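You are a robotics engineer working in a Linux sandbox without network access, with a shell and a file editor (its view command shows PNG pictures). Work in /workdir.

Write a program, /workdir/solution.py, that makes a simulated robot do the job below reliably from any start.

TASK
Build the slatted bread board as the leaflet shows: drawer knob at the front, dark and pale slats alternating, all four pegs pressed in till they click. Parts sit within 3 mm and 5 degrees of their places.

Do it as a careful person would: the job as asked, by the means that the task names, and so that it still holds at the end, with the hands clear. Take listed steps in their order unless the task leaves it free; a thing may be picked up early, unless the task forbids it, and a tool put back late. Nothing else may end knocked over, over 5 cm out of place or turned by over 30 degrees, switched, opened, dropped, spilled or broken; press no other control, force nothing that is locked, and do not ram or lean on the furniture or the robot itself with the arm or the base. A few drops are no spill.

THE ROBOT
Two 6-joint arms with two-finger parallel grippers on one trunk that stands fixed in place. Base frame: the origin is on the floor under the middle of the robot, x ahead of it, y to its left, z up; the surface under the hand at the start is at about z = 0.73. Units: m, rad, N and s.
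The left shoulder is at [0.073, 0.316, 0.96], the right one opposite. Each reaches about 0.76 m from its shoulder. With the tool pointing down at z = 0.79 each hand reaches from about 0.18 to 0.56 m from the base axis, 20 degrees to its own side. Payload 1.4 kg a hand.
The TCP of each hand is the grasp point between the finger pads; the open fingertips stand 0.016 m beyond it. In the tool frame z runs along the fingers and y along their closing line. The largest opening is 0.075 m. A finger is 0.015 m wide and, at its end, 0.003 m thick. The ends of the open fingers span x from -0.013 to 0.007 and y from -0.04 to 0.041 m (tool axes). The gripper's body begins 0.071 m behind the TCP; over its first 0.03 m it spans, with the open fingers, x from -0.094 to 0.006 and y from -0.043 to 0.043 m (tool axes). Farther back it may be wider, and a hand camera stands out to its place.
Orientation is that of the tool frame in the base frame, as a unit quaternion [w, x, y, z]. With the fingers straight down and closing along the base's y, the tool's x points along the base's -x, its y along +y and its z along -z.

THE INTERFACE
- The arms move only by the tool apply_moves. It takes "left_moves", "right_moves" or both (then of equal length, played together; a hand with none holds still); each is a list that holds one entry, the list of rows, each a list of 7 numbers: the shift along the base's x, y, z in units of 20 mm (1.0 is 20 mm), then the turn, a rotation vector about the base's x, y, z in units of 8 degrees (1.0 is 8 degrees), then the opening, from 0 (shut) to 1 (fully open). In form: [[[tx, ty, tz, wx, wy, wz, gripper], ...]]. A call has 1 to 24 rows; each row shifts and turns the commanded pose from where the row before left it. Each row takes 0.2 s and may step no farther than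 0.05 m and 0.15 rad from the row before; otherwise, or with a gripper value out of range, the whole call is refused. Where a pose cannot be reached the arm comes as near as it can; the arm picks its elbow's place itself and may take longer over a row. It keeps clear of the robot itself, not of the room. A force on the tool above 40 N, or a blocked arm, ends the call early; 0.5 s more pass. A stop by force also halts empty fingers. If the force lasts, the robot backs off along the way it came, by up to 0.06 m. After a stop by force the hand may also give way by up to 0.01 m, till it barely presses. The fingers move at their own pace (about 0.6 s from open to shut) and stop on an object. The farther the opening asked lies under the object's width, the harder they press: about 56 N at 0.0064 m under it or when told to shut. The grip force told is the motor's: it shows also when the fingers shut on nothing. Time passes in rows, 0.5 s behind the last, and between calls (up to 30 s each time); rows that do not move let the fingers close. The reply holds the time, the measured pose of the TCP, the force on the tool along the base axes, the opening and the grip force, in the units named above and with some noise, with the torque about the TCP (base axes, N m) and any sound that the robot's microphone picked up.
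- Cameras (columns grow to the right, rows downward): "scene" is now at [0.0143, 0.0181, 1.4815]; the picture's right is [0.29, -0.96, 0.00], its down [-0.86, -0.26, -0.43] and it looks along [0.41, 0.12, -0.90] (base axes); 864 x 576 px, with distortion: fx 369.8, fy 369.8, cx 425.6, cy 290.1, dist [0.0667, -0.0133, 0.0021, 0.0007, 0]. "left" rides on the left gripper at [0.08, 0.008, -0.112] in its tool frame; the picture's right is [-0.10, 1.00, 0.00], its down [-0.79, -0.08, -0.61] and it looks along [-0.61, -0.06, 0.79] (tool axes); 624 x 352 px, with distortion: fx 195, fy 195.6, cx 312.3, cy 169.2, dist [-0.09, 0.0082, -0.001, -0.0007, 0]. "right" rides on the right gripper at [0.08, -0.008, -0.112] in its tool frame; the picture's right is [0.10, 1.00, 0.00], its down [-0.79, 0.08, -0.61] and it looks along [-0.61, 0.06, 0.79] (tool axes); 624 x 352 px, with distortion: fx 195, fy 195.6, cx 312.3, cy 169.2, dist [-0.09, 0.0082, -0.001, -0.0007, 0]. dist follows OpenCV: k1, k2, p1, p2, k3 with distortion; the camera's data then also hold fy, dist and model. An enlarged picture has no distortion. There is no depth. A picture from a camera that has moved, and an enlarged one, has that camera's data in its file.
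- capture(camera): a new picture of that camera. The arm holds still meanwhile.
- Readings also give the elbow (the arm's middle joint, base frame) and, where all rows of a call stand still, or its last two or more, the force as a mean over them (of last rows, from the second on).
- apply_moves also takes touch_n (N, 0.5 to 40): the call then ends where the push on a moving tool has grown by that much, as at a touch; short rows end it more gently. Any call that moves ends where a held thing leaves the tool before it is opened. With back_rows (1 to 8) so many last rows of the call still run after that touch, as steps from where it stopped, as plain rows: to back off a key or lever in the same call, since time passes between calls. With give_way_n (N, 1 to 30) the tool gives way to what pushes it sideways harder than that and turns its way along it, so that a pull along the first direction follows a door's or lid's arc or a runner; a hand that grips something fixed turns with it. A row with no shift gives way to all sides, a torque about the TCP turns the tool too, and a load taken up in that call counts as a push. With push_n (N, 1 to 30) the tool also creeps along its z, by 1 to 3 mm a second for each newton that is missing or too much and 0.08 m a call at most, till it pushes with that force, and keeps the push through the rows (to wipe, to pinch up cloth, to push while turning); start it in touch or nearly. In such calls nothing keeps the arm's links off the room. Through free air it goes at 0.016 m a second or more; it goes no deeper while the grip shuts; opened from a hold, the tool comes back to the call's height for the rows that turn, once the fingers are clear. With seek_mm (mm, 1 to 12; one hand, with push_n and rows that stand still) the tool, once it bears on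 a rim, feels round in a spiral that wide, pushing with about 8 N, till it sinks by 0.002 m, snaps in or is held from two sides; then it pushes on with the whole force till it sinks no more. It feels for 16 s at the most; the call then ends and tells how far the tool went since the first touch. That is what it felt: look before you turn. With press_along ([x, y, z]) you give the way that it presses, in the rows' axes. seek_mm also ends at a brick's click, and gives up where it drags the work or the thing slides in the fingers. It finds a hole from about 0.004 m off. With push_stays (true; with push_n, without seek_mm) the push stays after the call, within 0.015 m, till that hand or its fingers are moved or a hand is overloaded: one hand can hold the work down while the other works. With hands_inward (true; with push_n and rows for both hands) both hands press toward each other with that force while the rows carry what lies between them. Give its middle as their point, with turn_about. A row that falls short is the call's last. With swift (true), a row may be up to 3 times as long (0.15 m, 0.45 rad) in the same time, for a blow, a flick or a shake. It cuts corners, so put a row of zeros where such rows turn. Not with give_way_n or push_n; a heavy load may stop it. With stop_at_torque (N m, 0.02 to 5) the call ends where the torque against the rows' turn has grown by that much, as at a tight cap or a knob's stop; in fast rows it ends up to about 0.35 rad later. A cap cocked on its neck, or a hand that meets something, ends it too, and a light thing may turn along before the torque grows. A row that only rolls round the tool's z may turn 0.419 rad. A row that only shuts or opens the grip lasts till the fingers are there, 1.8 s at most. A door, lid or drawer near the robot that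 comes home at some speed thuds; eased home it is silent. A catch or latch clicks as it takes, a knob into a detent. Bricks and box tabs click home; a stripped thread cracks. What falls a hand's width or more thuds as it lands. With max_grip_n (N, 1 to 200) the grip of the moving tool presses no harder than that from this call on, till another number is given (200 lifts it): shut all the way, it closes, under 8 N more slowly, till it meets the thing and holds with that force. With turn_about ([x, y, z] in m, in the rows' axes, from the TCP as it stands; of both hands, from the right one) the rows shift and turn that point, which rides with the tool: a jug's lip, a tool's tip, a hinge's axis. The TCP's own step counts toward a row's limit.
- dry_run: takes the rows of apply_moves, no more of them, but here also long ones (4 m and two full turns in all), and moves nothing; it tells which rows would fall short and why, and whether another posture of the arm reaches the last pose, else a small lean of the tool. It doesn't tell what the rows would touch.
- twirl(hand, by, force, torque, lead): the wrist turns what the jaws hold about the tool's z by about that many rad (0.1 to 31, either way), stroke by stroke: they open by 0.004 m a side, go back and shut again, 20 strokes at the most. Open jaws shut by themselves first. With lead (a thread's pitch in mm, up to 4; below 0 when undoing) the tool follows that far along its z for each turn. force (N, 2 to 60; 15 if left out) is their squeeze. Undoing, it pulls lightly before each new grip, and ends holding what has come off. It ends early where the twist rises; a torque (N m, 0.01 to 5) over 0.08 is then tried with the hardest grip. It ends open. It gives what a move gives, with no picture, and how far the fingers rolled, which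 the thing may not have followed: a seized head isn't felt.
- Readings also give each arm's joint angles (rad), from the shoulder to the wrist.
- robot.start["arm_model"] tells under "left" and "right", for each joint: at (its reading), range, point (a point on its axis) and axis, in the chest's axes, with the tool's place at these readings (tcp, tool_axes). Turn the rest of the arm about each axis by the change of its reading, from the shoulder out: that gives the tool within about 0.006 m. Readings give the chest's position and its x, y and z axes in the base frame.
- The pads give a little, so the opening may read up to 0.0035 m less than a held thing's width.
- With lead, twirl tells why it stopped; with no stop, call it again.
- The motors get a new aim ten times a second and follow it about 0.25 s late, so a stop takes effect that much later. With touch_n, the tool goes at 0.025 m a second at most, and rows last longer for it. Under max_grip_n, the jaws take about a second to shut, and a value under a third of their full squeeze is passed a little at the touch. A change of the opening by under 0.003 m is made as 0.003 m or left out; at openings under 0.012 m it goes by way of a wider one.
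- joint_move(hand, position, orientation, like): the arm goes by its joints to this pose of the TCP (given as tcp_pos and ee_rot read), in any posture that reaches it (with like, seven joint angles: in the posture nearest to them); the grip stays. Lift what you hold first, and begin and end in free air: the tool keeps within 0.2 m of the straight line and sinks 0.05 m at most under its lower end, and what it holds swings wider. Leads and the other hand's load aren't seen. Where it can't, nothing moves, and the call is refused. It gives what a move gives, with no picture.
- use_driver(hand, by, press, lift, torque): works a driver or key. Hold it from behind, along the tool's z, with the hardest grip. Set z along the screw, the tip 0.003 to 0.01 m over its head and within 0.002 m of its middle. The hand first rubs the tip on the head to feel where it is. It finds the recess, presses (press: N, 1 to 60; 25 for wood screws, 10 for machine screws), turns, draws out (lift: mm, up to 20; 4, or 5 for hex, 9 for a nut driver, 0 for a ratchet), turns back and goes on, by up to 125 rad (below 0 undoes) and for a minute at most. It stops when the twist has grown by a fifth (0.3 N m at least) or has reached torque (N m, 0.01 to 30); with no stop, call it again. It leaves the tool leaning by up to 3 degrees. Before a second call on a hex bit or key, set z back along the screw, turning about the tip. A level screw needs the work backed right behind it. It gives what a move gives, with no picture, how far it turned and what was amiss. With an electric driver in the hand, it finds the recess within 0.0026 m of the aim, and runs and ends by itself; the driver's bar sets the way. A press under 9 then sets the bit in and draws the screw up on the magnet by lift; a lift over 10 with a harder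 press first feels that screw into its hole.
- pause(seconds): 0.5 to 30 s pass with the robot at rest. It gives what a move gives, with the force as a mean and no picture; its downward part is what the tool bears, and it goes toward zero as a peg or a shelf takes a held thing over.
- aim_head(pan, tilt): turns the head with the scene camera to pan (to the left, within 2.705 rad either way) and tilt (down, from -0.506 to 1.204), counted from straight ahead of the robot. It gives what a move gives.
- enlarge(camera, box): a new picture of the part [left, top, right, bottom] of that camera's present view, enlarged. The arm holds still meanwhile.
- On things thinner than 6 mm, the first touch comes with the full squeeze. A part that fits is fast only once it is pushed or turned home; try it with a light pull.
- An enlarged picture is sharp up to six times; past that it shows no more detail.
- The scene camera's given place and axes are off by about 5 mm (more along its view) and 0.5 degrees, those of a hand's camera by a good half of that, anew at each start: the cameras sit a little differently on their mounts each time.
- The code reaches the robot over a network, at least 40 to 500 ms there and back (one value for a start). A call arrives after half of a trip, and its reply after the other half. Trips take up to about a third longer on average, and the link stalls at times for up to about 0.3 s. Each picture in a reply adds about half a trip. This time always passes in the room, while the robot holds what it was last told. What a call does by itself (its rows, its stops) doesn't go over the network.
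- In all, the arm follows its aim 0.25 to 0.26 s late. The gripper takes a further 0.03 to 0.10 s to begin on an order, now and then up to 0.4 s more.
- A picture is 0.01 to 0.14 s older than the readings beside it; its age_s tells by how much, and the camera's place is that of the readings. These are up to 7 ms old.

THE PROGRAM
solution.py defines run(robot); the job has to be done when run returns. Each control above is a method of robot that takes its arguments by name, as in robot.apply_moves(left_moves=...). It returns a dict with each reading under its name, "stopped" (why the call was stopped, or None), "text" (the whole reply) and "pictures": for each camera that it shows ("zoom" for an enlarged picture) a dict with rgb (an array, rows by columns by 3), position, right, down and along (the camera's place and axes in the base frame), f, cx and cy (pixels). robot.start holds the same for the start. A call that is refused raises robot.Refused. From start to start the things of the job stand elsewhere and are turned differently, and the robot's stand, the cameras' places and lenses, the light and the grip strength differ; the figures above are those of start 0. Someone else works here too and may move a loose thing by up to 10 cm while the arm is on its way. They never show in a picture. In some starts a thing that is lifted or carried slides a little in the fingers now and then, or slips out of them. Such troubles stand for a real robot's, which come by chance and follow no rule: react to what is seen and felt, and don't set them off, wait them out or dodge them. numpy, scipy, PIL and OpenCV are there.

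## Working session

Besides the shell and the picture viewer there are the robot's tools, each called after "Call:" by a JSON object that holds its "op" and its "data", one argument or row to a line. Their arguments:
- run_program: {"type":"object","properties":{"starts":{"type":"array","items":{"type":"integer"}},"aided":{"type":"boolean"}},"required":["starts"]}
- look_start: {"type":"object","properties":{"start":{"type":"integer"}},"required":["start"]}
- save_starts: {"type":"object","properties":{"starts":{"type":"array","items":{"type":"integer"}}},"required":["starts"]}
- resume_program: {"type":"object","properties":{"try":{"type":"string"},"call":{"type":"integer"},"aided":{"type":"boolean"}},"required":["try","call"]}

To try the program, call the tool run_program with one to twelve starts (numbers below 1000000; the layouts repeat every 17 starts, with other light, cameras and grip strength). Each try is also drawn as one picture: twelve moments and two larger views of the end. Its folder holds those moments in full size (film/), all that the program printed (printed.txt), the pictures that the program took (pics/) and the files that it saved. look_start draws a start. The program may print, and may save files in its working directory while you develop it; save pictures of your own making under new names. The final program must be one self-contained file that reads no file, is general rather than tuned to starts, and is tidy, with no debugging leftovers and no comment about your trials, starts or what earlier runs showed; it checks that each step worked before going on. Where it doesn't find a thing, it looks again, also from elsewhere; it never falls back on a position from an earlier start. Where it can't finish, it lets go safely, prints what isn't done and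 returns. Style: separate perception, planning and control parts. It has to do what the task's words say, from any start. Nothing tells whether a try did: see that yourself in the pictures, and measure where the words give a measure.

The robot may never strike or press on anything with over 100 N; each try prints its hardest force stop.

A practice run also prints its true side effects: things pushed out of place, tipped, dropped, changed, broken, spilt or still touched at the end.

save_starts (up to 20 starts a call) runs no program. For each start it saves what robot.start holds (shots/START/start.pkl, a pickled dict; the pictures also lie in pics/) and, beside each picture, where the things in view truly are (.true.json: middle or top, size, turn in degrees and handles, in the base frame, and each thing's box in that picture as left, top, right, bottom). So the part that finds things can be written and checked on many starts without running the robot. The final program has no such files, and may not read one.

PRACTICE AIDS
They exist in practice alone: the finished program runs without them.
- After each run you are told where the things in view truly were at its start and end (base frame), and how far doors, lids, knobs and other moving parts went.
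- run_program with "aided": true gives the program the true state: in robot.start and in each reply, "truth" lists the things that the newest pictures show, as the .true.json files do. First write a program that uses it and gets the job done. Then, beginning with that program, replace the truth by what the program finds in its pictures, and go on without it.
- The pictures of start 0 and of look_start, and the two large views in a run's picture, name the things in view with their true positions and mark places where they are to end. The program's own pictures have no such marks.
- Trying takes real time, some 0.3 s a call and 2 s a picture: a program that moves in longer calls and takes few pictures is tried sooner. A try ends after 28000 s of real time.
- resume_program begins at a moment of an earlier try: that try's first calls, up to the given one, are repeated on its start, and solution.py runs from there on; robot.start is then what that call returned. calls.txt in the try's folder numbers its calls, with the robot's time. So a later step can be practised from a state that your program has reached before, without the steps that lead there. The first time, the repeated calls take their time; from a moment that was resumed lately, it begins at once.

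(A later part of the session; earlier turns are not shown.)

```bash
cd /workdir; ls; ls src dev snaps; wc -l src/*.py; ls runs 2>/dev/null | tail -20
```

```text
bak
build.sh
dev
pics
runs
shots
snaps
solution.py
src
start0
tmp
dev:
e1.py
e2.py
e3.py
ed.py
exp_common.py
geo1.py
geo2.py
lib.py
mock.py
pics.py
replay.py
snap.py
snaplib.py
t1.py
t10.py
t11.py
t12.py
t13.py
t14.py
t15.py
t16.py
t17.py
t18.py
t19.py
t2.py
t20.py
t21.py
t22.py
t23.py
t24.py
t25.py
t26.py
t27.py
t28.py
t29.py
t3.py
t30.py
t31.py
t32.py
t33.py
t34.py
t4.py
t5.py
t6.py
t7.py
t8.py
t9.py
tail.py

snaps:
009_start0.pkl
009_start10.pkl
009_start13.pkl
009_start2.pkl
009_start4.pkl
009_start5.pkl

src:
00_head.py
10_shapes.py
20_fit.py
25_find.py
27_table.py
30_arm.py
40_plan.py
50_control.py
55_eyes.py
60_skills.py
70_job.py
   105 src/00_head.py
   173 src/10_shapes.py
   343 src/20_fit.py
   307 src/25_find.py
    72 src/27_table.py
   107 src/30_arm.py
   329 src/40_plan.py
   130 src/50_control.py
   225 src/55_eyes.py
   402 src/60_skills.py
   252 src/70_job.py
  2445 total
008_start0
008_start12
008_start2
008_start7
009_start0
009_start10
009_start13
009_start2
009_start4
009_start5
010_start1
010_start11
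010_start14
010_start15
010_start16
010_start3
010_start6
010_start7
010_start8
010_start9
```

```bash
cd /workdir; cat src/00_head.py src/10_shapes.py src/20_fit.py
```

```text
"""Builds the slatted bread board with two arms.

Perception fits edge models of the kit to enlarged pictures, planning picks
reachable and collision-free grasps, control moves the soft arms in closed
loop, and the job at the end ties them together step by step.
"""
import itertools
from collections import namedtuple

import cv2
import numpy as np
from scipy.ndimage import gaussian_filter1d
from scipy.spatial import ConvexHull

MM = 1e-3
DEG = np.pi / 180
TABLE_Z = 0.73
UP = np.array([0.0, 0.0, 1.0])


class Setback(Exception):
    """A step didn't go as planned."""


# ---------------------------------------------------------------------------
# Geometry
# ---------------------------------------------------------------------------

def rotation(vector):
    return cv2.Rodrigues(np.array(vector, float))[0]


def rotvec(R):
    return cv2.Rodrigues(np.ascontiguousarray(R[:3, :3]))[0].ravel()


def unit(v):
    v = np.asarray(v, float)
    return v / np.maximum(np.linalg.norm(v, axis=-1, keepdims=True), 1e-12)


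def pose(position=(0, 0, 0), R=None):
    T = np.eye(4)
    T[:3, 3] = position
    if R is not None:
        T[:3, :3] = R[:3, :3]
    return T


def flat_pose(x, y, z, yaw=0.0):
    return pose((x, y, z), rotation((0, 0, yaw)))


def turn(x=0.0, y=0.0, z=0.0):
    return pose(R=rotation((x, y, z)))


def inverse(T):
    return pose(-T[:3, :3].T @ T[:3, 3], T[:3, :3].T)


def carry(T, points):
    return np.asarray(points, float) @ T[:3, :3].T + T[:3, 3]


def nudge(six):
    return pose(six[:3], rotation(six[3:]))


def offset(A, B):
    """Shift and turn that lead from pose A to pose B, in A's axes."""
    D = inverse(A) @ B
    return np.r_[D[:3, 3], rotvec(D)]


def shifted(T, shift):
    return pose(shift) @ T


def yaw_of(T):
    return np.arctan2(T[1, 0] - T[0, 1], T[0, 0] + T[1, 1])


def angle_between(a, b):
    return np.arccos(np.clip(unit(a) @ unit(b), -1, 1))


def aligning(a, b):
    """The smallest rotation that takes direction a to direction b."""
    axis = np.cross(a, b)
    if np.linalg.norm(axis) < 1e-9:
        axis = np.cross(a, (0.6, 0.8, 0.1))
    return rotation(unit(axis) * angle_between(a, b))


def from_quaternion(q):
    w, v = q[0], np.array(q[1:], float)
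    return rotation(unit(v) * 2 * np.arctan2(np.linalg.norm(v), w))


def spread(shift, angle):
    """Standard deviations of a pose: mm and degrees, one or three of each."""
    return np.r_[np.broadcast_to(shift, 3) * MM, np.broadcast_to(angle, 3) * DEG]


# ---------------------------------------------------------------------------
# Shapes of the kit and of the gripper (mm; z up from the underside)
# ---------------------------------------------------------------------------

COLOURS = {
    "table": (185, 160, 115), "wood": (180, 122, 70), "mat": (108, 130, 158),
    "green": (66, 122, 85), "dark": (78, 52, 46), "pale": (218, 202, 165),
    "red": (172, 42, 38), "hole": (45, 28, 18), "brass": (160, 120, 35),
    "robot": (48, 48, 52), "paper": (215, 213, 210),
}


class Shape:
    """A union of convex solids, with the lines and circles that outline it."""

    def __init__(self):
        self.solids, self.pieces, self.lines, self.rings, self.tubes = [], [], [], [], []
        self.corners, self.blocks = np.zeros((0, 3)), np.zeros((0, 2, 3))

    def hull(self, points, colour):
        points = np.array(points, float) * MM
        planes = np.unique(ConvexHull(points).equations.round(7), axis=0)
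        self.solids.append((planes, np.array(COLOURS[colour], float),
                            points.min(0), points.max(0)))
        self.pieces.append(points)
        self.corners = np.vstack([self.corners, points])
        self.bounds = self.corners.min(0), self.corners.max(0)
        self.blocks = np.vstack([self.blocks, [[points.min(0), points.max(0)]]])
        return self

    def skin(self, step):
        """Points about step apart all over the surface."""
        points = []
        for piece in self.pieces:
            for a, b, c in piece[ConvexHull(piece).simplices]:
                n = int(np.linalg.norm([b - a, c - a, c - b], axis=1).max() / step * 1.5) + 1
                i, j = np.nonzero(np.add.outer(np.arange(n + 1), np.arange(n + 1)) <= n)
                points.append(a + np.outer(i, b - a) / n + np.outer(j, c - a) / n)
        points = np.vstack(points)
        first = np.unique(np.rint(points / step), axis=0, return_index=True)[1]
        return np.vstack([points[first]] + [p for p in self.pieces if len(p) <= 8])

    def box(self, xs, ys, zs, colour, outline=True):
        corners = np.array(list(itertools.product(xs, ys, zs)), float)
        if outline:
            self.lines += [(a * MM, b * MM) for a, b in itertools.combinations(corners, 2)
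                           if (a != b).sum() == 1]
        return self.hull(corners, colour)

    def rod(self, foot, top, radius, colour, bevel=0.0, outline=True):
        foot, top = np.array(foot, float), np.array(top, float)
        axis = unit(top - foot)
        across = aligning(UP, axis)[:, :2]
        angles = np.arange(16) * np.pi / 8
        circle = np.c_[np.cos(angles), np.sin(angles)] @ across.T * 1.01
        levels = [(foot, radius), (top - axis * bevel, radius), (top, radius - bevel)]
        if outline:
            self.rings += [(c * MM, across, r * MM) for c, r in levels[:2]]
            self.tubes.append((foot * MM, (top - axis * bevel) * MM, radius * MM))
        return self.hull(np.vstack([c + circle * r for c, r in levels]), colour)

    def hole(self, x, y, z, radius):
        self.rings.append((np.array([x, y, z]) * MM, np.eye(3)[:, :2], radius * MM))
        return self.rod((x, y, z - 1), (x, y, z + 0.02), radius, "hole", outline=False)


BASE_TOP, DOWEL_HEIGHT, RAIL_HEIGHT, KEEPER_HEIGHT = 14, 8, 34, 9
MAT_HEIGHT, HOLDER_HEIGHT = 8, 30
RAIL_X, HOLE_Y, BACK_Y = 88, 98, 102
NOTCH_PITCH, NOTCH_WIDTH, NOTCH_DEPTH, NOTCH_END = 26, 12.8, 12, -6.5
PEG_SHAFT, PEG_LENGTH = 50, 62
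RAIL_TOP = BASE_TOP + RAIL_HEIGHT
SLAT_Z, KEEPER_TOP = RAIL_TOP - NOTCH_DEPTH, RAIL_TOP + KEEPER_HEIGHT
PEG_Z = KEEPER_TOP - PEG_SHAFT


def base_shape():
    shape = Shape().box((-100, 100), (-110, 110), (2, BASE_TOP), "wood")
    for sx, sy in itertools.product((-1, 1), repeat=2):
        shape.hole(sx * RAIL_X, sy * HOLE_Y, BASE_TOP, 4.5)
    dowels = list(itertools.product((-RAIL_X, RAIL_X), (-65, 65))) + [(-50, BACK_Y), (50, BACK_Y)]
    for x, y in dowels:
        shape.rod((x, y, BASE_TOP), (x, y, BASE_TOP + DOWEL_HEIGHT), 4, "pale", bevel=1)
    return shape


def rail_shape():
    """The notches open toward +x."""
    floor = RAIL_HEIGHT - NOTCH_DEPTH
    shape = Shape().box((-12, 12), (-110, 110), (0, floor), "wood")
    shape.box((-12, NOTCH_END), (-110, 110), (floor, RAIL_HEIGHT), "wood")
    walls = [k * NOTCH_PITCH + s * NOTCH_WIDTH / 2 for k in range(-3, 4) for s in (-1, 1)]
    for ys in np.reshape([-110] + walls + [110], (-1, 2)):
        shape.box((NOTCH_END, 12), ys, (floor, RAIL_HEIGHT), "wood")
    return shape.hole(0, -HOLE_Y, RAIL_HEIGHT, 4.5).hole(0, HOLE_Y, RAIL_HEIGHT, 4.5)


def drawer_shape():
    """The origin is that of the drawer's place on the base; the knob points to -y."""
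    shape = Shape().box((-74.5, 74.5), (-115.5, -110), (0, 34), "green")
    shape.box((-74.4, 74.4), (-110, 93), (0, 1.5), "green", outline=False)
    for xs, ys in (((-74.4, -73), (-110, 93)), ((73, 74.4), (-110, 93)), ((-74.4, 74.4), (91.6, 93))):
        shape.box(xs, ys, (1.5, 17.5), "green", outline=False)
    for x, y, z in ((74.4, 93, 17.5), (73, 91.6, 1.5)):
        path = np.array([(-x, -106, z), (-x, y, z), (x, y, z), (x, -106, z)]) * MM
        shape.lines += list(zip(path, path[1:]))
    shape.rod((0, -115.5, 16), (0, -122, 16), 3, "brass", outline=False)
    return shape.rod((0, -122, 16), (0, -130, 16), 7, "brass", bevel=1.5)


def keeper_shape():
    shape = Shape().box((-12, 12), (-110, 110), (0, KEEPER_HEIGHT), "dark")
    return shape.hole(0, -HOLE_Y, KEEPER_HEIGHT, 4.5).hole(0, HOLE_Y, KEEPER_HEIGHT, 4.5)


def peg_shape():
    """The origin is at the tip."""
    shape = Shape().rod((0, 0, PEG_SHAFT), (0, 0, 0), 4, "red", bevel=1.5)
    return shape.rod((0, 0, PEG_SHAFT), (0, 0, PEG_LENGTH), 8, "red", bevel=1.5)


def holder_shape(with_peg=False):
    shape = peg_shape() if with_peg else Shape()
    return shape.rod((0, 0, 0), (0, 0, HOLDER_HEIGHT), 10, "pale").hole(0, 0, HOLDER_HEIGHT, 4.5)


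def slat_shape(colour):
    return Shape().box((-6, 6), (-94, 94), (0, 12), colour)


SHAPES = {
    "base": base_shape(),
    "rail": rail_shape(),
    "back": Shape().box((-8, 8), (-75.5, 75.5), (0, RAIL_HEIGHT), "wood"),
    "drawer": drawer_shape(),
    "dark": slat_shape("dark"),
    "pale": slat_shape("pale"),
    "keeper": keeper_shape(),
    "peg": peg_shape(),
    "mat": Shape().box((-165, 165), (-160, 160), (0, MAT_HEIGHT), "mat"),
    "holder": holder_shape(),
    "full holder": holder_shape(with_peg=True),
}
ROUND = ("peg", "holder", "full holder")


def finger_shape(side):
    """A finger in the tool's axes, with its pad on y = 0."""
    def level(z, far, thick):
        return np.array([(x, side * y, z) for x in (far, 6.5) for y in (0, thick)], float)

    levels = [level(15.5, -5.3, 2.5), level(-11.5, -28.7, 7.6), level(-53, -72, 24.5),
              level(-68, -94, 24.5)]
    shape = Shape()
    for lower, upper in zip(levels, levels[1:]):
        shape.hull(np.vstack([lower, upper]), "robot")
    tip, knee, shin = (points * MM for points in levels[:3])
    shape.lines = [(tip[0], knee[0]), (tip[0], tip[2]), (tip[2], tip[3]), (tip[3], knee[3]),
                   (knee[3], shin[3])]
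    return shape


def palm_shape():
    shape = Shape().box((-94, 8), (-45, 45), (-75, -60), "robot", outline=False)
    shape.box((-80, -8), (-55, 55), (-103, -70), "robot", outline=False)
    return shape.rod((-44, 0, -100), (-44, 0, -250), 34, "robot", outline=False)


FINGERS = {side: finger_shape(side) for side in (-1, 1)}
PALM = palm_shape()
CAMERA_ARM = Shape().box((0, 106), (-22, 22), (-135, -98), "robot")


# ---------------------------------------------------------------------------
# Perception: fitting edge models to pictures
# ---------------------------------------------------------------------------

class Frame:
    """A pose that rides on a parent frame, or on the room if it has none."""

    def __init__(self, local, parent=None):
        self.local, self.parent = local.copy(), parent

    @property
    def T(self):
        return self.local if self.parent is None else self.parent.T @ self.local

    def put(self, T):
        self.local = T.copy() if self.parent is None else inverse(self.parent.T) @ T

    def ride_on(self, parent):
        T = self.T
        self.parent = parent
        self.put(T)

    def chain(self):
        return [self] + (self.parent.chain() if self.parent else [])


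PROBE_GRID = np.array(list(itertools.product((0, 0.5, 1), np.linspace(0, 1, 7), (0, 1))))


class Body(Frame):
    """A thing with a shape. Only the edges of a trusted body count in a fit."""

    def __init__(self, kind, local, parent=None, shape=None, trusted=True):
        super().__init__(local, parent)
        self.kind, self.trusted = kind, trusted
        self.shape = shape or SHAPES[kind]

    @property
    def corners(self):
        return carry(self.T, self.shape.corners)

    @property
    def probes(self):
        """A coarse grid of points through the body."""
        low, high = self.shape.bounds
        return carry(self.T, low + (high - low) * PROBE_GRID)

    @property
    def centre(self):
        return carry(self.T, np.mean(self.shape.bounds, 0))


def camera_pose(picture):
    u, _, vt = np.linalg.svd(np.c_[picture["right"], picture["down"], picture["along"]])
    return pose(picture["position"], u @ vt)


class View:
    """An undistorted picture and the frame of the camera that took it."""

    def __init__(self, picture, frame):
        self.frame, self.rgb = frame, picture["rgb"]
        self.image = cv2.GaussianBlur(self.rgb.astype(np.float32), (0, 0), 0.7)
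        self.f = float(picture["f"])
        self.middle = np.array([picture["cx"], picture["cy"]], float)
        self.size = np.array(self.rgb.shape[1::-1])

    def project(self, points):
        local = carry(inverse(self.frame.T), points)
        depth = local[..., 2]
        return local[..., :2] / np.maximum(depth, 1e-3)[..., None] * self.f + self.middle, depth

    def shows(self, points, margin=3):
        uv, depth = self.project(points)
        return (depth > 0.02) & ((uv > margin) & (uv < self.size - 1 - margin)).all(-1)

    def rays(self, uv):
        """Directions through pixels, scaled to unit depth."""
        return np.c_[(uv - self.middle) / self.f, np.ones(len(uv))] @ self.frame.T[:3, :3].T

    def sample(self, uv):
        uv = uv.astype(np.float32)
        return cv2.remap(self.image, uv[..., 0], uv[..., 1], cv2.INTER_LINEAR,
                         borderMode=cv2.BORDER_REPLICATE)


def cast(origin, rays, bodies):
    """Depth, shaded colour and body number (-1: table) that each ray meets first."""
    depth = np.where(rays[:, 2] < -1e-3, (TABLE_Z - origin[2]) / np.minimum(rays[:, 2], -1e-3), 9.0)
    colour = np.tile(np.array(COLOURS["table"], float), (len(rays), 1))
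    owner = np.full(len(rays), -1)
    for number, body in enumerate(bodies):
        T = body.T
        start, local = (origin - T[:3, 3]) @ T[:3, :3], rays @ T[:3, :3]
        reciprocal = 1 / np.where(np.abs(local) < 1e-9, 1e-9, local)

        def through(low, high, among):
            a, b = (low - start) * reciprocal[among], (high - start) * reciprocal[among]
            enter, leave = np.minimum(a, b).max(1), np.maximum(a, b).min(1)
            return among[(enter <= leave) & (leave > 0) & (enter < depth[among])]

        near = through(*body.shape.bounds, np.arange(len(rays)))
        for planes, albedo, low, high in body.shape.solids if len(near) else ():
            some = through(low, high, near)
            if not len(some):
                continue
            slope = local[some] @ planes[:, :3].T
            slope[np.abs(slope) < 1e-9] = 1e-9
            t = -(planes[:, :3] @ start + planes[:, 3]) / slope
            entries = np.where(slope < 0, t, -np.inf)
            enter, leave = entries.max(1), np.where(slope > 0, t, np.inf).min(1)
            hit = (enter <= leave) & (enter > 0) & (enter < depth[some])
            rise = planes[entries.argmax(1)[hit], :3] @ T[2, :3]
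            some = some[hit]
            depth[some], owner[some] = enter[hit], number
            colour[some] = albedo * (0.62 + 0.38 * rise)[:, None]
    return depth, colour, owner


def outline_points(view, body, gap):
    """Points about gap pixels apart on all edges of a body, with tangents, in its frame."""
    shape, to_camera = body.shape, inverse(view.frame.T) @ body.T
    eye = inverse(to_camera)[:3, 3]
    lines = list(shape.lines)
    for foot, top, radius in shape.tubes:
        axis = unit(top - foot)
        toward = (eye - foot) - axis * ((eye - foot) @ axis)
        sine = radius / max(np.linalg.norm(toward), 1e-6)
        for side in (-1, 1) if sine < 0.9 else ():
            out = unit(toward) * sine + side * np.sqrt(1 - sine ** 2) * np.cross(axis, unit(toward))
            lines.append((foot + out * radius, top + out * radius))
    points, tangents = [], []
    if lines:
        ends = np.array(lines)
        seen = carry(to_camera, ends)
        scale = view.f / np.maximum(seen[..., 2].mean(1), 0.08)
        along = ends[:, 1] - ends[:, 0]
        counts = np.clip(np.linalg.norm(along, axis=1) * scale / gap, 1, 60).astype(int)
        line = np.repeat(np.arange(len(lines)), counts)
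        part = (np.concatenate([np.arange(n) for n in counts]) + 0.5) / counts[line]
        points.append(ends[line, 0] + part[:, None] * along[line])
        tangents.append(unit(along)[line])
    for centre, across, radius in shape.rings:
        size = radius * view.f / max(carry(to_camera, centre)[2], 0.05)
        if size > 2.5:
            count = int(np.clip(9 * size / gap, 8, 28))
            a = np.arange(count) * 2 * np.pi / count
            points.append(centre + radius * np.c_[np.cos(a), np.sin(a)] @ across.T)
            tangents.append(np.c_[-np.sin(a), np.cos(a)] @ across.T)
    if not points:
        return np.zeros((0, 3)), np.zeros((0, 3))
    return np.vstack(points), np.vstack(tangents)


CONTRAST = np.array([[0.33, 0.34, 0.33], [1.1, 0.0, -1.1], [-0.8, 1.6, -0.8]])
RECESS_SHADE = 0.3


class Edges:
    """The model edges that a view should show, and how strong an edge the
    picture has at each distance up to reach pixels from them."""

    def __init__(self, view, bodies, measured, reach, gap):
        self.view, self.reach, self.bodies = view, reach, bodies
        local, heading, world, ahead, owner = [], [], [], [], []
        for body in measured:
            points, tangents = outline_points(view, body, gap)
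            local.append(points)
            heading.append(tangents)
            world.append(carry(body.T, points))
            ahead.append(carry(body.T, points + 1e-4 * tangents))
            owner.append(np.full(len(points), bodies.index(body)))
        local, heading, world, ahead, owner = map(np.concatenate, (local, heading, world, ahead, owner))
        uv, depth = view.project(world)
        along = view.project(ahead)[0] - uv
        steep = np.linalg.norm(along, axis=1) < 0.25e-4 * view.f / np.maximum(depth, 1e-3)
        keep = view.shows(world) & ~steep
        local, heading, owner, uv, depth = (x[keep] for x in (local, heading, owner, uv, depth))
        normal = unit(along[keep]) @ np.array([[0.0, 1.0], [-1.0, 0.0]])

        sides = np.vstack([uv + k * normal for k in (-2.2, -0.5, 0.5, 2.2)])
        met, colour, met_owner = cast(view.frame.T[:3, 3], view.rays(sides), bodies)
        met, met_owner = met.reshape(4, -1), met_owner.reshape(4, -1)
        shade = np.log(colour + 12).reshape(4, -1, 3) @ CONTRAST.T
        built = np.array([b.kind != "mat" for b in bodies] + [False])[met_owner]
        shade[..., 0] -= RECESS_SHADE * (built & (met > depth + 5 * MM))
        step, wide_step = shade[2] - shade[1], shade[3] - shade[0]
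        slack = 0.7 * MM + 3 * depth / view.f
        on_it = ((met_owner[1:3] == owner) & (np.abs(met[1:3] - depth) < 3 * slack)).any(0)
        hiding = np.array([b.kind == "robot" for b in bodies] + [False])[met_owner].any(0)
        keep = (on_it & (met[1:3].min(0) > depth - 3 * slack) & ~hiding
                & (np.linalg.norm(step, axis=1) > 0.1)
                & (np.linalg.norm(wide_step - step, axis=1) < 0.6 * np.linalg.norm(step, axis=1)))
        self.local, self.heading, self.owner = local[keep], heading[keep], owner[keep]
        self.uv, self.normal, self.depth = uv[keep], normal[keep], depth[keep]
        self.noise = np.hypot(0.5, 0.2 * MM * view.f / self.depth)
        self.strength = self._profiles(step[keep])

    def _profiles(self, step):
        if not len(step):
            return np.zeros((0, 2 * self.reach + 1))
        distances = np.arange(-self.reach - 3, self.reach + 4)
        rgb = self.view.sample(self.uv[:, None] + distances[:, None] * self.normal[:, None])
        change = np.gradient(rgb, axis=1) / (gaussian_filter1d(rgb, 4, axis=1) + 12) @ CONTRAST.T
        wanted = unit(step * (0.7, 1, 1))
        agreeing = np.einsum("ntc,nc->nt", change, wanted)
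        purity = agreeing / (np.linalg.norm(change, axis=2) + 1e-6)
        size = np.minimum(np.linalg.norm(step, axis=1), 0.8)[:, None]
        strength = np.maximum(agreeing, 0) * np.clip(purity / 0.6, 0, 1) / (0.2 * size)
        return strength[:, 3:-3]

    def peaks(self, count=4):
        """Distances and weights of the strongest edges across each model point."""
        s = self.strength
        before, here, after = s[:, :-2], s[:, 1:-1], s[:, 2:]
        height = np.where((here > before) & (here >= after) & (here > 0.15), here, 0)
        best = np.argsort(-height, axis=1)[:, :count]
        before, here, after, height = (np.take_along_axis(x, best, 1)
                                       for x in (before, here, after, height))
        fine = 0.5 * (after - before) / np.maximum(2 * here - before - after, 1e-6)
        return best + 1 - self.reach + np.clip(fine, -0.5, 0.5), np.tanh(1.5 * height)

    def linearise(self, frames):
        """How far the points have moved across their edges, and the derivative by the frames."""
        poses = np.array([b.T for b in self.bodies])[self.owner]
        world = np.einsum("nij,nj->ni", poses[:, :3, :3], self.local) + poses[:, :3, 3]
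        uv, depth = self.view.project(world)
        moved = ((uv - self.uv) * self.normal).sum(1)
        slope = np.c_[self.normal * self.view.f, -((uv - self.view.middle) * self.normal).sum(1)]
        slope = (slope / np.maximum(depth, 0.02)[:, None]) @ self.view.frame.T[:3, :3].T
        jacobian = np.zeros((len(world), 6 * len(frames)))
        for k, frame in enumerate(frames):
            sign = np.array([frame in b.chain() for b in self.bodies], float)[self.owner]
            sign -= frame in self.view.frame.chain()
            some = np.flatnonzero(sign)
            T, pull = frame.T, slope[some] * sign[some, None]
            jacobian[some, 6 * k:6 * k + 3] = pull @ T[:3, :3]
            jacobian[some, 6 * k + 3:6 * k + 6] = np.cross(world[some] - T[:3, 3], pull) @ T[:3, :3]
        return moved, jacobian


class Fit:
    """Moves the free frames till the bodies' edges lie on those of the pictures.

    free maps each frame to the spread of its present pose, which is its prior.
    """

    def __init__(self, views, bodies, free, measured=None):
        self.views, self.bodies, self.frames = views, list(bodies), list(free)
        self.measured = list(measured or [b for b in bodies if b.trusted])
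        self.priors = [f.local.copy() for f in self.frames]
        self.sigma = np.concatenate([free[f] for f in self.frames] or [[]])
        self.covariance = np.diag(self.sigma ** 2)
        self.edges = []

    def measure(self, reach, gap):
        """reach is the search distance in metres at the depth of the measured bodies."""
        self.edges = []
        for view in self.views:
            shown = [b for b in self.measured if view.shows(b.probes).any()]
            if shown:
                depth = max(np.median([view.project(b.centre)[1] for b in shown]), 0.1)
                pixels = int(np.clip(reach * view.f / depth, 5, 70))
                self.edges.append(Edges(view, self.bodies, shown, pixels, gap))

    def apply(self, change):
        for frame, six in zip(self.frames, change.reshape(-1, 6)):
            frame.local = frame.local @ nudge(six)

    def strayed(self):
        return np.concatenate([offset(p, f.local) for p, f in zip(self.priors, self.frames)])

    def undo(self):
        for frame, prior in zip(self.frames, self.priors):
            frame.local = prior.copy()

    def search(self, reach, tries=1500):
        """Tries poses drawn from the priors, narrowing down on the best."""
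        self.measure(reach, 16)
        random = np.random.default_rng(0)
        jacobians = [e.linearise(self.frames)[1].astype(np.float32) for e in self.edges]
        start = self.strayed()
        draws = random.normal(size=(tries, len(self.sigma))) * self.sigma - start
        draws[0] = 0
        for blur in (0.12, 0.07, 0.04, 0.02):
            score = -0.5 * (((draws + start) / self.sigma) ** 2).sum(1)
            for e, jacobian in zip(self.edges, jacobians):
                width = max(blur * e.reach, 1.0)
                soft = gaussian_filter1d(np.tanh(1.5 * e.strength), width, axis=1, mode="constant")
                soft = np.pad(np.tanh(soft * (0.6 + 0.8 * width)), ((0, 0), (1, 1)))
                at = np.rint(jacobian @ draws.T.astype(np.float32)).astype(int) + e.reach + 1
                score += np.take_along_axis(soft, np.clip(at, 0, 2 * e.reach + 2), 1).sum(0)
            best = draws[np.argsort(-score)[:tries // 40]]
            parents = best[random.integers(len(best), size=(3, tries))]
            draws = (parents[0] + 0.5 * (parents[1] - parents[2])
                     + random.normal(size=draws.shape) * self.sigma * blur)
            draws[:len(best)] = best
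        self.apply(best[0])
        return self

    def refine(self, *reaches):
        for reach in reaches:
            self.measure(reach, 7 if reach < 2 * MM else 12)
            peaks = [e.peaks() for e in self.edges]
            for narrowing in (0.6, 0.45, 0.3, 0.2, 0.12, 0.08):
                normal = np.diag(self.sigma ** -2.0)
                pull = -self.strayed() / self.sigma ** 2
                for e, (distance, weight) in zip(self.edges, peaks):
                    moved, jacobian = e.linearise(self.frames)
                    width = np.maximum(narrowing * e.reach, 1.6 * e.noise)[:, None]
                    miss = distance - moved[:, None]
                    like = weight * np.exp(-0.5 * (miss / width) ** 2)
                    total = like.sum(1)
                    miss = (like * miss).sum(1) / np.maximum(total, 1e-9)
                    weighted = jacobian.T * (total / (total + 0.25) / (2.5 * e.noise) ** 2)
                    normal += weighted @ jacobian
                    pull += weighted @ miss
                self.covariance = np.linalg.inv(normal)
                self.apply(self.covariance @ pull)
        return self

    def support(self, chosen=lambda edges: edges.owner >= 0):
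        """The share of the visible edge points that the pictures bear out, and their count."""
        good = count = 0
        for e in self.edges:
            distance, weight = e.peaks()
            miss = np.abs(distance - e.linearise([])[0][:, None])
            found = ((miss < 2.2 * e.noise[:, None]) & (weight > 0.3)).any(1)[chosen(e)]
            good, count = good + found.sum(), count + len(found)
        return good / max(count, 1), count

    def quality(self, part):
        """The support for one part; a bar's ends have to be right as well as its sides."""
        share, count = self.support()
        if part.kind not in ("base", "peg"):
            axis = 0 if part.kind == "drawer" else 1
            end = part.shape.bounds[1][axis] - 20 * MM
            ends, seen = self.support(
                lambda e: (np.abs(e.local[:, axis]) > end) & (np.abs(e.heading[:, axis]) < 0.7))
            share = min(share, ends + 0.15) if seen > 2 else share
        return share if count >= 10 else 0.0
```

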